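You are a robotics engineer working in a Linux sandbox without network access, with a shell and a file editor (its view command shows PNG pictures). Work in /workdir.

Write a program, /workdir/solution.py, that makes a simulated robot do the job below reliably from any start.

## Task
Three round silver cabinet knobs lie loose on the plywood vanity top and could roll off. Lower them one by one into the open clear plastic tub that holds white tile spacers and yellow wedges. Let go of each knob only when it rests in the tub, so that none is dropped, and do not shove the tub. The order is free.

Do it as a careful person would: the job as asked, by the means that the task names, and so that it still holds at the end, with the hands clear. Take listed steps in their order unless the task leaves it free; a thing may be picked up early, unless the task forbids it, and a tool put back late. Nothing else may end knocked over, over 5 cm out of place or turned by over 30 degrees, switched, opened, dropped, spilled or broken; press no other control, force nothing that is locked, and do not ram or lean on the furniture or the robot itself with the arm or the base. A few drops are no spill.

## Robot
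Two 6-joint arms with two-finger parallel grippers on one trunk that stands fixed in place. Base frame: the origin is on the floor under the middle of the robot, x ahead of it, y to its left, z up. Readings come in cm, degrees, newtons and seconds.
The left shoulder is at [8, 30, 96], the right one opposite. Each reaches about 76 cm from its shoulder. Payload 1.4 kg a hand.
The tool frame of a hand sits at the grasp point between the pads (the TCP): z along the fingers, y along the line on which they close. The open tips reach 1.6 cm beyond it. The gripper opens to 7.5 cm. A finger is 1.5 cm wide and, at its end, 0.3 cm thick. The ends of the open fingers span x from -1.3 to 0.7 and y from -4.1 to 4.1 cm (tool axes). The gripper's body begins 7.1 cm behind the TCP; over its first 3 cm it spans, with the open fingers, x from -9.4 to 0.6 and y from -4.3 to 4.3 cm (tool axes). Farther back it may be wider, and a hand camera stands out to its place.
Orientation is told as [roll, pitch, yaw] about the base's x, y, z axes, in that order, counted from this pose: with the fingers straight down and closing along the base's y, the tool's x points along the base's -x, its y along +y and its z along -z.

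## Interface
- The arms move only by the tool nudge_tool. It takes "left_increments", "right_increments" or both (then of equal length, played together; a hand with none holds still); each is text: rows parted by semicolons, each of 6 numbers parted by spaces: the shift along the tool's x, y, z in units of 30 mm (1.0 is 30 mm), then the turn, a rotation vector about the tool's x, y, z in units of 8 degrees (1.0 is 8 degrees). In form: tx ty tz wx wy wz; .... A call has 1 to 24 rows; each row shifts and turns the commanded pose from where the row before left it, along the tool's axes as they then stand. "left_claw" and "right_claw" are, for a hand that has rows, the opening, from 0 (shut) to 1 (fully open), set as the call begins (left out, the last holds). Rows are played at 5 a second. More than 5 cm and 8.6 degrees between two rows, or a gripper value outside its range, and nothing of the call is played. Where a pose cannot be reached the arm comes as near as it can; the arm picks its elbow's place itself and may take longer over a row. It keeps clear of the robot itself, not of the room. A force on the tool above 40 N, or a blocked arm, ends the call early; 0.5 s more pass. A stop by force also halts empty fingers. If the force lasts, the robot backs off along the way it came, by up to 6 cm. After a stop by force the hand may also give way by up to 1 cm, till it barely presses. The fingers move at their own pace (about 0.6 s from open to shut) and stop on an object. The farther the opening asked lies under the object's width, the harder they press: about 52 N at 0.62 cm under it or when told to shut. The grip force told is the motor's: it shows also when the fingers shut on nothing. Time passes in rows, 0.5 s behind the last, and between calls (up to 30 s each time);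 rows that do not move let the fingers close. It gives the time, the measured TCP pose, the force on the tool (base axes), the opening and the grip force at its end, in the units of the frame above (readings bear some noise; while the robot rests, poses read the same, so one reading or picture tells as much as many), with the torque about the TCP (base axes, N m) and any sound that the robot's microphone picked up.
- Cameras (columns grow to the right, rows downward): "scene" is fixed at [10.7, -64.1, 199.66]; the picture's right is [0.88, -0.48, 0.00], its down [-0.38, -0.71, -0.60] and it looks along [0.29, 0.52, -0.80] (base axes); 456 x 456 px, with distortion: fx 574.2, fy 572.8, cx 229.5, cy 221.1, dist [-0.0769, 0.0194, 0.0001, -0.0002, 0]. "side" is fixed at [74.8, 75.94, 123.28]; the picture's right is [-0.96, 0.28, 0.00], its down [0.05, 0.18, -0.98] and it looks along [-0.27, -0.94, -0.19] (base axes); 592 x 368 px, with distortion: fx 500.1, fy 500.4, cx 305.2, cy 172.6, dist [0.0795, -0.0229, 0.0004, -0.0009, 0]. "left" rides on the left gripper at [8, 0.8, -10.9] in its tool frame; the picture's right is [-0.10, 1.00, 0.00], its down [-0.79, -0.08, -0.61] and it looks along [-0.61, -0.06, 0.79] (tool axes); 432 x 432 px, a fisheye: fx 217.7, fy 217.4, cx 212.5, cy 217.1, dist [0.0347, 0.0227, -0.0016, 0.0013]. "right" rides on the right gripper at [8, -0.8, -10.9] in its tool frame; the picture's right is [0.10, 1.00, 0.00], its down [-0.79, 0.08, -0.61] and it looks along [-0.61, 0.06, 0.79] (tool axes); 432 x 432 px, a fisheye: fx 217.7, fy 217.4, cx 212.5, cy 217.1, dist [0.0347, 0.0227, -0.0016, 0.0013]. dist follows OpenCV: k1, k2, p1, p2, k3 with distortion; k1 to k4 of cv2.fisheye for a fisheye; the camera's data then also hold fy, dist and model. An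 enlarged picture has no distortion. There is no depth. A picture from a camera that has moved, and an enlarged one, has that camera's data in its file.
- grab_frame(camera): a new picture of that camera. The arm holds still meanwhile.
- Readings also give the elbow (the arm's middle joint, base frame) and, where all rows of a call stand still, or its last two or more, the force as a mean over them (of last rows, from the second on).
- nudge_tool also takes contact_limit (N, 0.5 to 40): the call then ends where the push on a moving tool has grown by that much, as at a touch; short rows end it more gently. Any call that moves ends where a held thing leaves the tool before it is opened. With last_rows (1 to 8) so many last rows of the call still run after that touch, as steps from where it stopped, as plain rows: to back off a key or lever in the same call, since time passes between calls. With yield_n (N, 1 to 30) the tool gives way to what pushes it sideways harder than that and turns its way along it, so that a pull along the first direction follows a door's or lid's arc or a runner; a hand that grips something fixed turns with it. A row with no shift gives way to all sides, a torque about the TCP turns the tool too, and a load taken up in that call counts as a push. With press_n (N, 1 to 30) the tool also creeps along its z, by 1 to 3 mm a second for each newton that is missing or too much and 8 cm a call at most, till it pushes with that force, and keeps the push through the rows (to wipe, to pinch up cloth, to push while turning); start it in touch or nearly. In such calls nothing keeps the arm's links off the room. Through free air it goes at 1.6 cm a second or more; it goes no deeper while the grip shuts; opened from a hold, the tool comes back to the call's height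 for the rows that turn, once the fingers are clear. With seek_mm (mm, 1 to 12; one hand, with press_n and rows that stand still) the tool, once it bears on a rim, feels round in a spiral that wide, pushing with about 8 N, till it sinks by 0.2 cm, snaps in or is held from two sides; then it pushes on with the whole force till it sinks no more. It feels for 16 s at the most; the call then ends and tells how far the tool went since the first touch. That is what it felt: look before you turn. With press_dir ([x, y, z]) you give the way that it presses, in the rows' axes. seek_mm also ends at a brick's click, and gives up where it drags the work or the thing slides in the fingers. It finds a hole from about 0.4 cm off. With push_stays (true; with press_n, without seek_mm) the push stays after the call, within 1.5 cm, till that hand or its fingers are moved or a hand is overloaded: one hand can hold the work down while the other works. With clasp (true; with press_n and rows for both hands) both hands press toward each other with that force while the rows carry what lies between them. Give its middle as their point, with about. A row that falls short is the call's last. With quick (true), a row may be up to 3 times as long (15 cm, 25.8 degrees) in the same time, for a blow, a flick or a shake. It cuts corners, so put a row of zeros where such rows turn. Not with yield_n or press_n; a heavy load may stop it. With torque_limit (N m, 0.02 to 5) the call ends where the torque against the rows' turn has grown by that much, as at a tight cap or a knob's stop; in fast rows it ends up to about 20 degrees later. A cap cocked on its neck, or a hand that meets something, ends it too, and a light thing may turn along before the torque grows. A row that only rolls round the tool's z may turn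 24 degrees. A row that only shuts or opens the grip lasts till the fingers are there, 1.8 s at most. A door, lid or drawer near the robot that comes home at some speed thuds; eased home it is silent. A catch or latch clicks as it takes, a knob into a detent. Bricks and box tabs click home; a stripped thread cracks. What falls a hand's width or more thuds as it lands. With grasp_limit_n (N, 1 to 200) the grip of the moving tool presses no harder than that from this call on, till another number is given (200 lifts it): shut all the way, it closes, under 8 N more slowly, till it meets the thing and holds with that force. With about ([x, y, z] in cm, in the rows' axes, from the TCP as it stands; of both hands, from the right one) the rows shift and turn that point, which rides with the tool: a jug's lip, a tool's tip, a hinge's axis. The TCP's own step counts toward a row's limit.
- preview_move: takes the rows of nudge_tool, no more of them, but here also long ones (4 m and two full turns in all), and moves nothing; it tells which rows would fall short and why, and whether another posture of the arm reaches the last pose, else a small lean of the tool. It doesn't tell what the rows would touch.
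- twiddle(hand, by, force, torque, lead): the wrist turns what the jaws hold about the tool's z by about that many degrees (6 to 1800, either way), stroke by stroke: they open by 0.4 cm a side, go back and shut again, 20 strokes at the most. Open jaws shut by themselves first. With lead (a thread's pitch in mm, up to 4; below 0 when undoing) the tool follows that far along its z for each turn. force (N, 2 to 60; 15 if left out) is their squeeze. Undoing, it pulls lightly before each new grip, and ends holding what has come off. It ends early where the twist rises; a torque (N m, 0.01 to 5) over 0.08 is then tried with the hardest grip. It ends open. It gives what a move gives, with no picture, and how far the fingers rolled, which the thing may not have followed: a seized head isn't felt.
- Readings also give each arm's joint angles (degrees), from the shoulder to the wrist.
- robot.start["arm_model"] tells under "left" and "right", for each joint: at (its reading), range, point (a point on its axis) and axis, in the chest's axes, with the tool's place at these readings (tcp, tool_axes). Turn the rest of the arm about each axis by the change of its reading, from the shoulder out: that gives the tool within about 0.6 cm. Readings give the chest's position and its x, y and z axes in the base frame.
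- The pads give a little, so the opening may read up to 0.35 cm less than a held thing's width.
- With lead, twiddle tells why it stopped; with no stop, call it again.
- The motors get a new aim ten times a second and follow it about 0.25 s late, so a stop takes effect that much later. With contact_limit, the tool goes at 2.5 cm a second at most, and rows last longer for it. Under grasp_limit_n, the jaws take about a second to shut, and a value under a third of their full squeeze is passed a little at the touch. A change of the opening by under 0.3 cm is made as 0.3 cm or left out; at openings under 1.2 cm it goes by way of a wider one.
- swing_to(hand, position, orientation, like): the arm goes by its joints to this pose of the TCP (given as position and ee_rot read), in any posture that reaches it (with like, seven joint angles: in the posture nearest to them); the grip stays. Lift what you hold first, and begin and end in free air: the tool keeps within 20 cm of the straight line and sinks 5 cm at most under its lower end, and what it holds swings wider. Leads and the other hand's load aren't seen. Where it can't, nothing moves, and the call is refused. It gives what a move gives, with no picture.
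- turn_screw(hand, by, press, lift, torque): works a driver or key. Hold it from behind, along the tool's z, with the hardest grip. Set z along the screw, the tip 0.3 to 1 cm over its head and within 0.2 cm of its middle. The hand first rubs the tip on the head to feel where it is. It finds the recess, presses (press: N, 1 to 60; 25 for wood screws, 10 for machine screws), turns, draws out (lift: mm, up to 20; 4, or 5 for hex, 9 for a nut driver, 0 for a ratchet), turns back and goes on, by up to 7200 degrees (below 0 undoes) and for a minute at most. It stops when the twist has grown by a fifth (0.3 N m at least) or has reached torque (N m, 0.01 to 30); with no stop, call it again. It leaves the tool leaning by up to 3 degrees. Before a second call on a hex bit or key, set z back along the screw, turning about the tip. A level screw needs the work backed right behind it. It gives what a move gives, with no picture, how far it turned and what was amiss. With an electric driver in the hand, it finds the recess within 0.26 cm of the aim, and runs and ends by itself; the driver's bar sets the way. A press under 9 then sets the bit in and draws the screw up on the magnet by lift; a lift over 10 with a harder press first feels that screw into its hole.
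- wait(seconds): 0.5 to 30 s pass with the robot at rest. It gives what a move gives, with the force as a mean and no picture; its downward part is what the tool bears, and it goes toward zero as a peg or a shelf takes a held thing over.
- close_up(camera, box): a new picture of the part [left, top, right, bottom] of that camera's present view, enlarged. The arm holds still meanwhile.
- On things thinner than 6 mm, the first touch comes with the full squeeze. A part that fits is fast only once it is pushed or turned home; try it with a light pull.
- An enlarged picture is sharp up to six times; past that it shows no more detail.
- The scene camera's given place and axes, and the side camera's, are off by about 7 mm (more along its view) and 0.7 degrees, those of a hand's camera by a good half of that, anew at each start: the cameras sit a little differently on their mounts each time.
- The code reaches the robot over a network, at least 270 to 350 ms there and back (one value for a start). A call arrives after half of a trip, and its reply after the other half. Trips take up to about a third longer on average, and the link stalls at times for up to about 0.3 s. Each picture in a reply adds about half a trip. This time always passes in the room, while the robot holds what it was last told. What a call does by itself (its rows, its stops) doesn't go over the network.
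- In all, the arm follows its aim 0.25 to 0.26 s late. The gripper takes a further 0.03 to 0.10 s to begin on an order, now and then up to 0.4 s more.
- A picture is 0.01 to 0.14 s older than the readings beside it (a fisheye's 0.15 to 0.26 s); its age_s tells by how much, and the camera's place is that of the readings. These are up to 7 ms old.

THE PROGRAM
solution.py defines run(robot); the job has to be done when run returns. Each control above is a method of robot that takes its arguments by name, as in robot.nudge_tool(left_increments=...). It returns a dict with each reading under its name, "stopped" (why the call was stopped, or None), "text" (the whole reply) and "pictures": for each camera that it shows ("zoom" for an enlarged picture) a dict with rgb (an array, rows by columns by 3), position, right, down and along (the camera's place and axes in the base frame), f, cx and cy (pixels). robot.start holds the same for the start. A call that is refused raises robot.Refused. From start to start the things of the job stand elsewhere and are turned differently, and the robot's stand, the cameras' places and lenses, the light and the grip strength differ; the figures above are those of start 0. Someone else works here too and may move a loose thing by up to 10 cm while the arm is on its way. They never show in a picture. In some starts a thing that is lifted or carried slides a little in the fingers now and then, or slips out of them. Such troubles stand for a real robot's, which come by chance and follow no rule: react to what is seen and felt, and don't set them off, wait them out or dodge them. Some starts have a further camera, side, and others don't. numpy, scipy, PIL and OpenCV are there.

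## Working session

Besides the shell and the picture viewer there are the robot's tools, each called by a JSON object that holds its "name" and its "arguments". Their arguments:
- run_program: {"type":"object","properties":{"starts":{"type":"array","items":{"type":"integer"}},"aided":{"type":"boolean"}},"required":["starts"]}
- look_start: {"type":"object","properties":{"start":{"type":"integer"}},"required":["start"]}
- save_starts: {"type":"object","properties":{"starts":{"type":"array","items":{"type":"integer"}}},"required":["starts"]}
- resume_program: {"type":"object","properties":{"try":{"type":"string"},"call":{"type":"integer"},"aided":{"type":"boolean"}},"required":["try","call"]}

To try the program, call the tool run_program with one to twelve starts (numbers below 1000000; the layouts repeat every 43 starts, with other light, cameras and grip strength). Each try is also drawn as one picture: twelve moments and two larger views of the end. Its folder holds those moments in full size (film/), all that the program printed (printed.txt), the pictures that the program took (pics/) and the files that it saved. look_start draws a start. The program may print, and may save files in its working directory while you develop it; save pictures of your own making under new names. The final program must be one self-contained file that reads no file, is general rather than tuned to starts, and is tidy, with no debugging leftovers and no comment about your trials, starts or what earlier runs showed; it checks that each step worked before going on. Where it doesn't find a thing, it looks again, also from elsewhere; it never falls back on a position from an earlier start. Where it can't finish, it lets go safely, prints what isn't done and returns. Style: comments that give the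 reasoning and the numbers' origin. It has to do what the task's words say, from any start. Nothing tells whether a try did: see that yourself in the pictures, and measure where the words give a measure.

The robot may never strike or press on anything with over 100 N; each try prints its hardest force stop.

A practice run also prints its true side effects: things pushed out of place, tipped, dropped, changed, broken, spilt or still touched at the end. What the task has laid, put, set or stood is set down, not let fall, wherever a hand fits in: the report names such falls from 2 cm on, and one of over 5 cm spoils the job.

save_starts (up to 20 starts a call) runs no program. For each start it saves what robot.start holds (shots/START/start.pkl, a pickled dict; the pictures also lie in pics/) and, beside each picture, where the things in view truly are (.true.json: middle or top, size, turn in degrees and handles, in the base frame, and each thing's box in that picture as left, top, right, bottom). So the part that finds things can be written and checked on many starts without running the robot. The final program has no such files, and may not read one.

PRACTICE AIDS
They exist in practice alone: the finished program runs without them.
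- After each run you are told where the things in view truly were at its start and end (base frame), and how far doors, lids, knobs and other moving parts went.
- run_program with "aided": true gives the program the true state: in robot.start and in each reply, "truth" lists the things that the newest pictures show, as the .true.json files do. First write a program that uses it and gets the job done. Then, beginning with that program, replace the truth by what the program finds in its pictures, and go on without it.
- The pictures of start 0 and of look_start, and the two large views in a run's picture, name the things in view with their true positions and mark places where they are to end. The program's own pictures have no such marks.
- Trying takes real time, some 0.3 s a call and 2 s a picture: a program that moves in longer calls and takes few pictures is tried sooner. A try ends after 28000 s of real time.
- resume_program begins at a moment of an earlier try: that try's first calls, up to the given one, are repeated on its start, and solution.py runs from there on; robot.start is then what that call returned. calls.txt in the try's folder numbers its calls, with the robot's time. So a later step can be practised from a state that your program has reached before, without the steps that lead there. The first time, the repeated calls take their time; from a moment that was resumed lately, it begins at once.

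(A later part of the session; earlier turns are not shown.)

```bash
cd /workdir; ls; wc -l src/*; cat mk.sh; cat src/a_head.py
```

```text
dev
mk.sh
pics
runs
shots
solution.py
src
src_v1
src_v2
start0
v
  152 src/a_head.py
  454 src/b_vision.py
  264 src/c_arm.py
  235 src/d_plan.py
  484 src/e_job.py
   38 src/z_dev.py
 1627 total
#!/bin/sh
cd /workdir/src
if [ "$1" = final ]; then cat [a-e]_*.py | grep -v '^ *note('; else cat [a-e]_*.py z_dev.py; fi > ../solution.py
python -m pyflakes ../solution.py 2>/dev/null; python -c "import ast;ast.parse(open('/workdir/solution.py').read())"; wc -l ../solution.py
"""Lower three loose cabinet knobs, one by one, into the tub of tile spacers and wedges.

The scene camera says roughly where the knobs, the tub and the tall screw box are. A planner picks
the arm, the grip and the spot in the tub that leave the most room. The hand's own camera then
guides the fingers, because it sits on the hand and so shares the arm's errors. A knob is let go
only after the arm has stalled on it inside the tub.

Units: cm and degrees, in the robot's base frame.
"""

import copy
import itertools
import math
from collections import namedtuple

import cv2
import numpy as np
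from scipy.ndimage import maximum_filter
from scipy.sparse.csgraph import dijkstra
from scipy.spatial.transform import Rotation

UP = np.array([0.0, 0.0, 1.0])
SQUARE = np.eye(3)  # a frame's own axes
DOWN = np.diag([-1.0, 1.0, -1.0])  # the tool's axes at ee_rot = 0
TIP = np.array([0.7, 0.0, 1.6])  # from the TCP to between the fingers' lowest corners: a hand's pose is told there
WIDEST = 7.5  # the gripper's full opening

KNOB_COUNT = 3
TOP = 89.6  # height of the vanity; the hand camera corrects the arm's idea of it at every knob
WORK_AREA = ((30.0, 80.0), (-45.0, 55.0))  # x and y of the part of the top that the arms can reach

# The things' measured shapes. A knob is a turned part: (radius, height) from its face to its stem.
KNOB_PROFILE = np.array([(1.35, 0), (1.58, 0.4), (1.38, 0.8), (0.595, 1.2), (0.595, 2.2), (0.79, 2.5)])
KNOB_MIDDLE = np.array([0.0, 0.0, 0.9])
KNOB_RIM = np.array([0.0, 0.0, 0.4])  # the middle of its widest ring
KNOB_WAIST = np.array([0.0, 0.0, 1.25])  # halfway between its flat ends
KNOB_WIDTH = 3.16
KNOB_SLANTS = (0, 110.6, 180)  # of its axis when it rests on its face, on its side and on its stem
KNOB_RADIUS = 1.65  # of a ball about its middle that stands in for it as an obstacle
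TUB_HALF = np.array([6.5, 7.25])  # inside the rim; x runs along the wedges
TUB_HEIGHT = 7.8
TUB_LIP = 0.8  # width of the lip, wall included
TUB_DRAFT = 0.08  # the walls lean out by so much per cm
TUB_CORNER = 1.7  # radius
SPACER_TOP = 1.9  # the wedges lie on the spacers, this high over the vanity
WEDGE_HALF = np.array([4.5, 0.95])
WEDGE_ENDS = (0.25, 1.4)  # thickness at the thin and at the thick end
WEDGES = ((-0.45, -4.82, 0), (0.37, -2.4, 178), (0.0, 0.0, -2), (-0.37, 2.4, 180), (-0.25, 4.8, 1))  # x, y, turn
BOX_HALF = np.array([5.2, 4.3])  # the screw box's green lid
BOX_HEIGHT = 17.6


# ---------------------------------------------------------------------------------------- geometry


def unit(v):
    return v / np.linalg.norm(v, axis=-1, keepdims=True)


def dot(a, b):
    return np.sum(a * b, axis=-1)


def turned(order, *angles):
    """Rotation matrices for turns about the named moving axes; the angles may be arrays."""
    angles = np.stack(np.broadcast_arrays(*angles), axis=-1)
    rotations = Rotation.from_euler(order, angles.reshape(-1, len(order)), degrees=True)
    return rotations.as_matrix().reshape(angles.shape[:-1] + (3, 3))


def spun(rotation_vector):
    return Rotation.from_rotvec(rotation_vector).as_matrix()


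def aimed(heading, tilt):
    """A hand's axes when its fingers lean from straight down by the tilt, towards the heading."""
    return turned("ZY", heading, -tilt) @ DOWN


def limited(v, length):
    return v * min(1.0, length / (np.linalg.norm(v) + 1e-9))


def bearing(v):
    return math.degrees(math.atan2(v[1], v[0]))


def combinations(*values):
    """Every combination of the values, as one flat array for each argument."""
    return [a.ravel() for a in np.meshgrid(*values, indexing="ij")]


def rounded_rectangle(xy, half, radius):
    """Signed distance from a rectangle with round corners; negative inside."""
    d = np.abs(xy) - (half - radius)
    x, y = d[..., 0], d[..., 1]
    return np.hypot(np.maximum(x, 0), np.maximum(y, 0)) + np.minimum(np.maximum(x, y), 0) - radius


class Pose:
    """A place and the axes there, as columns; or a whole array of them."""

    def __init__(self, at, axes):
        self.at, self.axes = np.asarray(at, float), np.asarray(axes, float)

    @staticmethod
    def standing(x, y, turn=0.0):
        return Pose([x, y, TOP], turned("Z", turn))

    @staticmethod
    def stack(poses):
        return Pose([p.at for p in poses], [p.axes for p in poses])

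    def __len__(self):
        return len(self.at)

    def __getitem__(self, index):
        return Pose(self.at[index], self.axes[index])

    def __matmul__(self, other):
        return Pose(self.at + (self.axes @ other.at[..., None])[..., 0], self.axes @ other.axes)

    def inverse(self):
        return Pose(-self.at @ self.axes, self.axes.T)

    def moved(self, shift):
        return Pose(self.at + shift, self.axes)

    def turned_about(self, pivot, rotation):
        return Pose(pivot + rotation @ (self.at - pivot), rotation @ self.axes)

    def place(self, points):
        """Own coordinates to outer ones."""
        if np.ndim(points) == 1:
            return self.at + self.axes @ points
        return self.at[..., None, :] + points @ np.swapaxes(self.axes, -1, -2)

    def local(self, points):
        """Outer coordinates to own ones."""
        return (points - self.at) @ self.axes

    def towards(self, other, share):
        turn = Rotation.from_matrix(other.axes @ np.swapaxes(self.axes, -1, -2)).as_rotvec()
        return Pose(self.at + share * (other.at - self.at), spun(share * turn) @ self.axes)

    def angle_to(self, other):
        return np.degrees(np.arccos(np.clip((np.sum(self.axes * other.axes, axis=(-2, -1)) - 1) / 2, -1, 1)))

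    def line_to(self, other, step, turn_step):
        """Evenly spaced poses from this one to the other, both included."""
        count = max(np.linalg.norm(other.at - self.at) / step, self.angle_to(other) / turn_step, 1)
        return self.towards(other, np.linspace(0, 1, math.ceil(count) + 1)[:, None])
```

```bash
cd /workdir; cat src/b_vision.py
```

```text
# ---------------------------------------------------------------------------------------- pictures


class View:
    """A camera at a pose, with the picture that it took there."""

    def __init__(self, picture, pose=None):
        self.picture = picture
        self.rgb = np.asarray(picture["rgb"], np.float32)
        self.size = np.array(self.rgb.shape[1::-1])
        axes = np.transpose([picture[name] for name in ("right", "down", "along")])
        self.pose = pose or Pose(picture["position"], Rotation.from_matrix(axes).as_matrix())
        self.focal = np.array([picture["f"], picture.get("fy", picture["f"])])
        self.centre = np.array([picture["cx"], picture["cy"]])
        self.fisheye = picture.get("model") == "fisheye"
        # Only the radial terms count: the tangential ones move no pixel by a tenth of its width.
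        dist = picture.get("dist")
        self.dist = [0] * 4 if dist is None else list(dist[:4]) if self.fisheye else [dist[0], dist[1], dist[4], 0]

    def stretch(self, radius):
        return np.polyval(self.dist[::-1] + [1], np.minimum(radius, 1.5) ** 2)

    def project(self, points):
        c = self.pose.local(points)
        aside = np.hypot(c[..., 0], c[..., 1]) + 1e-9
        radius = np.arctan2(aside, c[..., 2]) if self.fisheye else aside / np.maximum(c[..., 2], 1e-3)
        return self.centre + self.focal * c[..., :2] * (radius * self.stretch(radius) / aside)[..., None]

    def rays(self, pixels):
        d = (pixels - self.centre) / self.focal
        seen = radius = np.linalg.norm(d, axis=-1) + 1e-9
        for _ in range(8):
            radius = seen / self.stretch(radius)
        angle = radius if self.fisheye else np.arctan(radius)
        ray = np.concatenate([d * (np.sin(angle) / seen)[..., None], np.cos(angle)[..., None]], axis=-1)
        return ray @ self.pose.axes.T

    def shows(self, pixels):
        inside = np.all((pixels > 2) & (pixels < self.size - 3), axis=-1)
        if self.fisheye:  # its corners are black
            inside &= np.linalg.norm(pixels - self.centre, axis=-1) < 1.12 * self.focal[0]
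        return inside

    def scale(self, point):
        """Pixels per cm at that point."""
        across = 0.5 * unit(np.cross(point - self.pose.at, self.pose.axes[:, 1]))
        return float(np.linalg.norm(self.project(point + across) - self.project(point - across)))

    def tints(self):
        """Redness, warmth and light. As logarithms of ratios the first two ignore shade and exposure."""
        r, g, b = np.moveaxis(np.log(cv2.GaussianBlur(self.rgb, (0, 0), 0.6) + 10), -1, 0)
        return r - g, g - b, g

    def yellow(self):
        # Before scaling: wood -0.15, white 0, the cloth 0.4, wedges 1.1 and about 0.5 where they shine.
        redness, warmth, _ = self.tints()
        return np.clip((warmth - 1.5 * redness - 0.1) / 0.9, 0, 1) * np.clip((redness + 0.1) / 0.1, 0, 1)

    def green(self):
        # The lid has a redness of -0.1 to -0.35 and a warmth of 0.4; blue things have less warmth.
        redness, warmth, _ = self.tints()
        return np.clip(np.minimum(0.02 - redness, warmth - 0.05) / 0.15, 0, 1)

    def from_above(self, image, level):
        """The image laid out on a level over the work area, and which of its cells are in view."""
        pixels = self.project(np.dstack([GRID, np.full(GRID.shape[:2], level)]))
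        seen = self.shows(pixels)
        return sample(image, np.where(seen[..., None], pixels, -5)), seen


CELL = 0.25
GRID = np.stack(np.meshgrid(*[np.arange(low, high, CELL) for low, high in WORK_AREA], indexing="ij"), axis=-1)


def sample(image, pixels):
    maps = pixels.astype(np.float32).reshape(-1, pixels.shape[-2], 2)
    return cv2.remap(image, maps, None, cv2.INTER_LINEAR).reshape(pixels.shape[:-1] + image.shape[2:])


def contrast(plan, stencil, turn=0.0):
    """For each cell: the plan's mean over a stencil's inside, less its mean over the surround."""
    span = np.arange(-9, 9.01, CELL)
    xy = np.stack(np.meshgrid(span, span, indexing="ij"), axis=-1) @ turned("Z", turn)[:2, :2]
    inside, around = stencil(xy)
    kernel = inside / inside.sum() - around / around.sum()
    return cv2.filter2D(plan, -1, kernel, borderType=cv2.BORDER_CONSTANT)


def best_match(plan, stencil):
    """Where, and turned how, a stencil that is alike after half a turn fits best; and how well."""
    turns = np.arange(0, 180, 5)
    scores = np.array([contrast(plan, stencil, turn) for turn in turns])
    k, i, j = np.unravel_index(scores.argmax(), scores.shape)
    return Pose.standing(*GRID[i, j], turns[k]), scores.max()


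class Edges:
    """How sharply an image changes across a given direction, softly limited to 0..1.

    With one channel the image has to fall in that direction; with more, any change counts."""

    def __init__(self, image, blur, weak):
        image = cv2.GaussianBlur(np.atleast_3d(image), (0, 0), blur)
        self.slopes = [np.atleast_3d(cv2.Sobel(image, -1, *order, scale=blur / 8)) for order in ((1, 0), (0, 1))]
        self.weak = weak

    def across(self, pixels, normals):
        """The change across the direction, and the change along the edge."""
        gx, gy = (sample(slope, pixels) for slope in self.slopes)
        nx, ny = normals[..., :1].astype(np.float32), normals[..., 1:].astype(np.float32)
        across, along = gx * nx + gy * ny, gx * ny - gy * nx
        if across.shape[-1] == 1:
            return np.maximum(-across[..., 0], 0), np.abs(along[..., 0])
        return np.linalg.norm(across, axis=-1), np.linalg.norm(along, axis=-1)


def by_score(match):
    return match[1]


class Shape:
    """A rigid thing that is found by laying its outline on a picture's edges."""

    middle = np.zeros(3)
    weak = 1.0  # an edge of this slope counts half

    def __init__(self, view):
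        self.view = view
        self.image = self.feature()

    def feature(self):
        """The image in which the thing has edges."""
        raise NotImplementedError

    def outline(self, eye):
        """Edge points seen from that eye and their tangents, in own coordinates."""
        raise NotImplementedError

    def drawn(self, pose):
        """The outline's points in the room and in the picture, and its normals in the picture."""
        points, tangents = self.outline(pose.local(self.view.pose.at))
        pixels = self.view.project(pose.place(points))
        along = unit(self.view.project(pose.place(points + 0.02 * tangents)) - pixels)
        return pose.place(points), pixels, np.c_[-along[:, 1], along[:, 0]]

    def agreement(self, edges, pixels, normals):
        """0 to 1 for each point of an outline: whether it lies on an edge that runs its way."""
        across, along = edges.across(pixels, normals)
        return np.maximum(across - along, 0) / (across + self.weak)

    def score(self, pose):
        """The agreement in the outline's weakest directions; a straight edge or a corner lacks some."""
        _, pixels, normals = self.drawn(pose)
        edges = Edges(self.image, max(1.0, 0.05 * self.view.scale(pose.place(self.middle))), self.weak)
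        sectors = (np.degrees(np.arctan2(normals[:, 1], normals[:, 0])) // 30 % 6).astype(int)
        sums = np.bincount(sectors, self.agreement(edges, pixels, normals), 6)
        return float(np.sort(sums / np.maximum(np.bincount(sectors, minlength=6), 1))[:3].mean())

    def search(self, poses, reach, ranges=(1.0,)):
        """The poses, best first, each slid across the view by up to reach and tried at several ranges."""
        eye = self.view.pose.at
        scale = self.view.scale(poses[0].place(self.middle))
        edges = Edges(self.image, max(1.0, 0.06 * scale), self.weak)
        steps = np.arange(-reach * scale, reach * scale, max(1.0, 0.07 * scale))
        shifts = np.stack(combinations(steps, steps), axis=-1)

        def slid(pose, share):
            middle = eye + share * (pose.place(self.middle) - eye)
            trial = pose.moved(middle - pose.place(self.middle))
            _, pixels, normals = self.drawn(trial)
            scores = self.agreement(edges, pixels + shifts[:, None], normals).mean(axis=1)
            ray = self.view.rays(self.view.project(middle) + shifts[scores.argmax()])
            return trial.moved(eye + ray * np.linalg.norm(middle - eye) - middle), scores.max()

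        trials = [max((slid(pose, share) for share in ranges), key=by_score) for pose in poses]
        return [pose for pose, _ in sorted(trials, key=by_score, reverse=True)]

    def fit(self, pose, reaches, shift, tilt, turn):
        """Refine the pose on edges that lie within ever shorter reach of the outline.

        shift, tilt and turn say how far the given pose may be off. Also gives the share of the
        outline in view that ends on an edge."""
        scale = self.view.scale(pose.place(self.middle))
        # Neighbouring points share their errors, so each counts as if it were 0.15 cm off.
        prior = np.diag((0.15 * scale / np.r_[[shift] * 3, np.radians([tilt, tilt, turn])]) ** 2)
        total = np.zeros(6)
        for reach in reaches:
            span = max(1.5, reach * scale)
            edges = Edges(self.image, max(0.8, 0.025 * scale, 0.15 * span), self.weak)
            points, pixels, normals = self.drawn(pose)
            steps = np.linspace(-span, span, 25)
            slope, _ = edges.across(pixels[:, None] + steps[:, None] * normals[:, None], normals[:, None])
            peak = np.argmax(slope * np.exp(-((steps / span) ** 2)), axis=1)
            crest = (np.abs(steps - steps[peak, None]) <= max(1.0, span / 11)) * slope**4 + 1e-15
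            offsets = crest @ steps / crest.sum(axis=1)
            strength = slope[np.arange(len(peak)), peak]
            strength = strength / (strength + self.weak) * self.view.shows(pixels)

            middle = pose.place(self.middle)
            motions = list(np.eye(3)) + [np.cross(axis, points - middle) for axis in pose.axes.T]
            jacobian = np.transpose([dot(self.view.project(points + m / 1e3) - pixels, normals) * 1e3 for m in motions])
            step = np.zeros(6)
            for tolerance in (0.5, 0.5, 0.25, 0.25, 0.25):
                weights = strength / (1 + ((offsets - jacobian @ step) / max(0.5, tolerance * span)) ** 2)
                weighted = jacobian.T * weights
                step = np.linalg.solve(weighted @ jacobian + prior, weighted @ offsets - prior @ total)
            total += step
            pose = pose.turned_about(middle, spun(pose.axes @ step[3:])).moved(step[:3])
        on_edge = np.abs(offsets - jacobian @ step) < max(0.8, 0.5 * span)
        return pose, float(np.mean(strength * on_edge) / max(self.view.shows(pixels).mean(), 0.6))


class KnobShape(Shape):
    middle = KNOB_MIDDLE
    weak = 2.0

    def feature(self):
        # The metal mirrors its surroundings, so neither the colour nor the sign of an edge is known.
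        return cv2.cvtColor(self.view.rgb / 255, cv2.COLOR_RGB2Lab) * np.float32([1, 1.5, 1.5])

    def outline(self, eye):
        sight = unit(eye - self.middle)
        profile = np.vstack([(0, 0), KNOB_PROFILE, (0, KNOB_PROFILE[-1, 1])])
        facets = np.diff(profile, axis=0)
        facing = math.atan2(sight[1], sight[0])
        points, tangents = [], []
        for k, (radius, height) in enumerate(KNOB_PROFILE):
            angle = facing + 0.05 + np.linspace(-np.pi, np.pi, int(20 * radius) + 8, endpoint=False)
            out = np.c_[np.cos(angle), np.sin(angle), 0 * angle]
            below, above = (dz * out @ sight - dr * sight[2] > 0 for dr, dz in facets[k : k + 2])
            # Rings 2 and 4 are soft bends, which show only as part of the silhouette.
            shown = below ^ above if k in (2, 4) else below | above
            points.append(radius * out[shown] + height * UP)
            tangents.append(np.cross(UP, out[shown]))
        for start, (dr, dz) in zip(KNOB_PROFILE[1:-1], facets[2:-1]):
            cosine = dr * sight[2] / (dz * math.hypot(*sight[:2]) + 1e-9)
            if abs(cosine) < 0.95:
                count = int(math.hypot(dr, dz) / 0.18)
                radius, height = (start + np.outer((np.arange(count) + 0.5) / count, (dr, dz))).T
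                for angle in facing + np.array([1, -1]) * math.acos(cosine):
                    out = np.array([math.cos(angle), math.sin(angle), 0])
                    points.append(np.outer(radius, out) + np.outer(height, UP))
                    tangents.append(np.tile(unit(dr * out + dz * UP), (count, 1)))
        points, tangents = np.vstack(points), np.vstack(tangents)
        ray = points[:, None] + np.arange(0.1, 3.5, 0.1)[:, None] * sight
        solid = np.interp(ray[..., 2], KNOB_PROFILE[:, 1], KNOB_PROFILE[:, 0], left=0, right=0)
        clear = np.all(np.hypot(ray[..., 0], ray[..., 1]) > solid - 0.02, axis=1)
        return points[clear], tangents[clear]


class FingerShape(Shape):
    """The last 2 cm of the wide open fingers, in the hand's frame."""

    middle = np.array([-0.7, 0.0, -1.0])
    weak = 0.15

    def feature(self):
        return -np.log(self.view.rgb.max(axis=2) + 12)

    def outline(self, eye):
        lines = [((-1.12, 0, 0), (-2.5, 0, -1.55), 10), ((0.16, 0.57, -2), (0, 0.3, 0), 10), ((0, 0.23, 0), (0, 0.12, 0), 6)]
        points, tangents = [], []
        for side in (1, -1):
            for start, end, count in lines:
                start, end = ((np.array(p) + [0, WIDEST / 2, 0]) * [1, side, 1] for p in (start, end))
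                points.append(start + np.outer((np.arange(count) + 0.5) / count, end - start))
                tangents.append(np.tile(side * unit(end - start), (count, 1)))
        return np.vstack(points), np.vstack(tangents)


def wedge_poses():
    return [Pose([x, y, SPACER_TOP], turned("Z", turn)) for x, y, turn in WEDGES]


def wedge_thickness(x):
    return np.interp(x, [-WEDGE_HALF[0], WEDGE_HALF[0]], WEDGE_ENDS)


def fill_height(points):
    """The height of the tub's contents under the points, all in the tub's frame."""
    height = np.full(points.shape[:-1], SPACER_TOP)
    for wedge in wedge_poses():
        local = wedge.local(points)
        height += np.all(np.abs(local[..., :2]) < WEDGE_HALF, axis=-1) * wedge_thickness(local[..., 0])
    return height


class TubShape(Shape):
    """The clear tub hardly shows, so it is found by the silhouette of the yellow wedges in it."""

    middle = np.array([0.0, 0.0, SPACER_TOP + 0.7])
    weak = 0.06

    def __init__(self, view, knobs):
        super().__init__(view)
        self.knobs = knobs  # in the tub's frame; they hide some of the outline

    def feature(self):
        return self.view.yellow()

    @staticmethod
    def stencil(xy):
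        block = rounded_rectangle(xy, np.array([4.5, 5.75]), 0)
        stripes = np.abs((xy[..., 1] + 1.2) % 2.4 - 1.2) < WEDGE_HALF[1]
        return (block < 0) & stripes, ((block > 0.4) & (block < 2.2)) | ((block < 0) & ~stripes)

    @staticmethod
    def covered(eye, points):
        """Whether the rays from the eye through the points meet a wedge."""
        slope = (WEDGE_ENDS[1] - WEDGE_ENDS[0]) / (2 * WEDGE_HALF[0])
        faces = np.array([(1, 0, 0), (-1, 0, 0), (0, 1, 0), (0, -1, 0), (0, 0, -1), (-slope, 0, 1)])
        levels = np.r_[np.repeat(WEDGE_HALF, 2), 0, np.mean(WEDGE_ENDS)]
        hit = np.zeros(len(points), bool)
        for wedge in wedge_poses():
            closing = (points - eye) @ wedge.axes @ faces.T + 1e-12
            crossing = (levels - faces @ wedge.local(eye)) / closing
            hit |= np.where(closing < 0, crossing, 0).max(axis=1) < np.where(closing > 0, crossing, np.inf).min(axis=1)
        return hit

    def outline(self, eye):
        top = np.array([(-1, -1), (1, -1), (1, 1), (-1, 1)]) * WEDGE_HALF
        corners = np.r_[np.c_[top, np.zeros(4)], np.c_[top, wedge_thickness(top[:, 0])]]
        pairs = [pair for k in range(4) for pair in ((k, (k + 1) % 4), (4 + k, 4 + (k + 1) % 4), (k, 4 + k))]
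        points, tangents = [], []
        for wedge in wedge_poses():
            for start, end in wedge.place(corners)[np.array(pairs)]:
                # The short ends alone fix the place along the wedges, so they get more points per cm.
                count = min(14, int(np.linalg.norm(end - start) / 0.3))
                points.append(start + np.outer((np.arange(count) + 0.5) / max(count, 1), end - start))
                tangents.append(np.tile(unit(end - start), (count, 1)))
        points, tangents = np.vstack(points), np.vstack(tangents)
        aside = unit(np.cross(points - eye, tangents))
        left, right = (self.covered(eye, points + s * 0.03 * aside) for s in (1, -1))
        # Gaps under 0.2 cm wide blur away.
        outward = np.where(right, 1, -1)[:, None]
        keep = (left ^ right) & ~self.covered(eye, points + 0.2 * outward * aside)
        for knob in self.knobs:
            keep &= np.linalg.norm(np.cross(knob.place(KNOB_MIDDLE) - eye, unit(points - eye)), axis=1) > KNOB_RADIUS
        return points[keep], (outward * tangents)[keep]


def stands(thing):
    return thing.axes[2, 2] > 0.5


def resting(seen):
    """The nearest pose in which a thing rests on the vanity: upright, or a knob that has toppled."""
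    if stands(seen):
        return Pose.standing(*seen.at[:2], bearing(seen.axes[:, 0]))
    slant = min(KNOB_SLANTS[1:], key=lambda slant: abs(math.cos(math.radians(slant)) - seen.axes[2, 2]))
    return toppled(seen, bearing(seen.axes[:, 2]), slant)


def toppled(knob, heading, slant):
    """The knob turned about its middle, and set on the vanity."""
    axes = turned("ZY", heading, slant)
    knob = Pose(knob.place(KNOB_MIDDLE) - axes @ KNOB_MIDDLE, axes)
    return knob.moved(UP * (TOP - lowest_point(knob)))


def lowest_point(knobs):
    """The height of the lowest point of knobs in any attitude."""
    upright = knobs.axes[..., 2, 2, None]
    rings = KNOB_PROFILE[:, 1] * upright - KNOB_PROFILE[:, 0] * np.sqrt(np.maximum(1 - upright**2, 0))
    return knobs.at[..., 2] + rings.min(axis=-1)


def on_vanity(view, seen, middle):
    """A far thing's range is better told by the vanity's height than by its size in the picture."""
    ray = seen.place(middle) - view.pose.at
    return resting(seen.moved(ray * (resting(seen).place(middle) - seen.place(middle))[2] / ray[2]))


def match_knob(view, guesses, reach, ranges=(1.0,)):
    """The knob within reach of one of the guesses in a close-up, and the quality of the match."""
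    shape = KnobShape(view)

    def refined(start):
        knob, _ = shape.fit(start, (0.3, 0.2, 0.12, 0.08, 0.08), shift=1, tilt=6, turn=0.01)
        return knob, shape.score(knob)

    # The search is coarse in range, so a guess that is already good may end better without it.
    best = max(map(refined, shape.search(guesses, reach, ranges)[:4] + guesses[:1]), key=by_score)
    return max(best, refined(best[0]), key=by_score)


def attitudes(knob):
    """A knob at the same place on the vanity, in all the ways that it can rest."""
    on_face, on_side, on_stem = KNOB_SLANTS
    ways = [(0, on_face), (0, on_stem)] + [(heading, on_side) for heading in range(0, 360, 10)]
    return [toppled(knob, *way) for way in ways]


def match_tub(view, guesses, knobs, tilt):
    """The tub, with these knobs in it, near one of the guesses; and the quality of the match."""
    shape = TubShape(view, knobs)
    fits = [shape.fit(pose, (1.2, 0.8, 0.5, 0.3, 0.2, 0.15), shift=2, tilt=tilt, turn=10) for pose in guesses]
    fits.append(shape.fit(guesses[0], (0.4, 0.3, 0.2, 0.15), shift=2, tilt=tilt, turn=10))
    return max(fits, key=by_score)


def guess_tub(view, known):
    """The tub roughly, by its block of wedges, in each quarter turn that is near the one known."""
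    plan, _ = view.from_above(view.yellow(), TOP + TubShape.middle[2])
    tub, score = best_match(plan, TubShape.stencil)
    if score < 0.2:  # the wedges score 0.3 to 0.75, the yellow cloth up to 0.13
        return []
    turns = [tub @ Pose(np.zeros(3), turned("Z", turn)) for turn in (0, 90, 180, 270)]
    return [tub for tub in turns if known is None or tub.angle_to(known) <= 91]


def tub_stayed(view, tub):
    """Whether wedges show within the tub's rim and none outside it, however they are shifted or hidden."""
    plan, _ = view.from_above(view.yellow(), TOP + TubShape.middle[2])
    beyond = rounded_rectangle((GRID - tub.at[:2]) @ tub.axes[:2, :2], TUB_HALF, TUB_CORNER)
    area = (plan > 0.6) * CELL**2
    note("stayed", area[beyond < 0].sum(), area[(beyond > 0) & (beyond < 10)].sum())
    # They cover 85 square cm, and a move by 2.5 cm puts about 4 of them beyond the rim.
    return area[beyond < 0].sum() > 3 and area[(beyond > 0) & (beyond < 10)].sum() < 1.5


def find_box(view):
    """The screw box, by the green frame of its lid."""

    def stencil(xy):
        d = rounded_rectangle(xy, BOX_HALF, 0)
        return (d < 0) & (d > -0.9), ((d > 1) & (d < 2.5)) | ((d < -1.8) & (d > -3))

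    plan, _ = view.from_above(view.green(), TOP + BOX_HEIGHT)
    return best_match(plan, stencil)


def knob_candidates(view):
    """Places where a knob-sized blob differs from the wood around it, likeliest first."""

    def stencil(xy):
        r = np.linalg.norm(xy, axis=-1)
        return r < 1.4, (r > 2.3) & (r < 3.3)

    plan, seen = view.from_above(np.dstack(view.tints()), TOP + KNOB_MIDDLE[2])
    redness, warmth, light = np.moveaxis(plan, -1, 0)
    wood = np.float32((redness > 0.2) & (warmth > 0.15) & (warmth < 0.7) & (light > 4.3))
    nearby = cv2.GaussianBlur(wood, (0, 0), 3 / CELL)
    ground = cv2.GaussianBlur(plan * wood[..., None], (0, 0), 3 / CELL) / (nearby[..., None] + 1e-6)
    # The metal is about 0.2 less tinted than the wood, or darker.
    odd = np.clip(np.linalg.norm(np.maximum(ground - plan, 0) / np.float32([0.2, 0.2, 0.8]), axis=-1), 0, 1)
    # Its highlights tell a knob from the corner of a big, evenly dark or white thing.
    window = (int(2 / CELL),) * 2
    sparkle = np.sqrt(np.maximum(cv2.blur(light**2, window) - cv2.blur(light, window) ** 2, 0))
    score = contrast(odd, stencil) * np.clip(sparkle / 0.35, 0.3, 1) * (nearby > 0.2) * seen
    peaks = (score == maximum_filter(score, int(3 / CELL))) & (score > 0.2)
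    return [Pose.standing(x, y) for x, y in GRID[peaks][np.argsort(-score[peaks])]]
```

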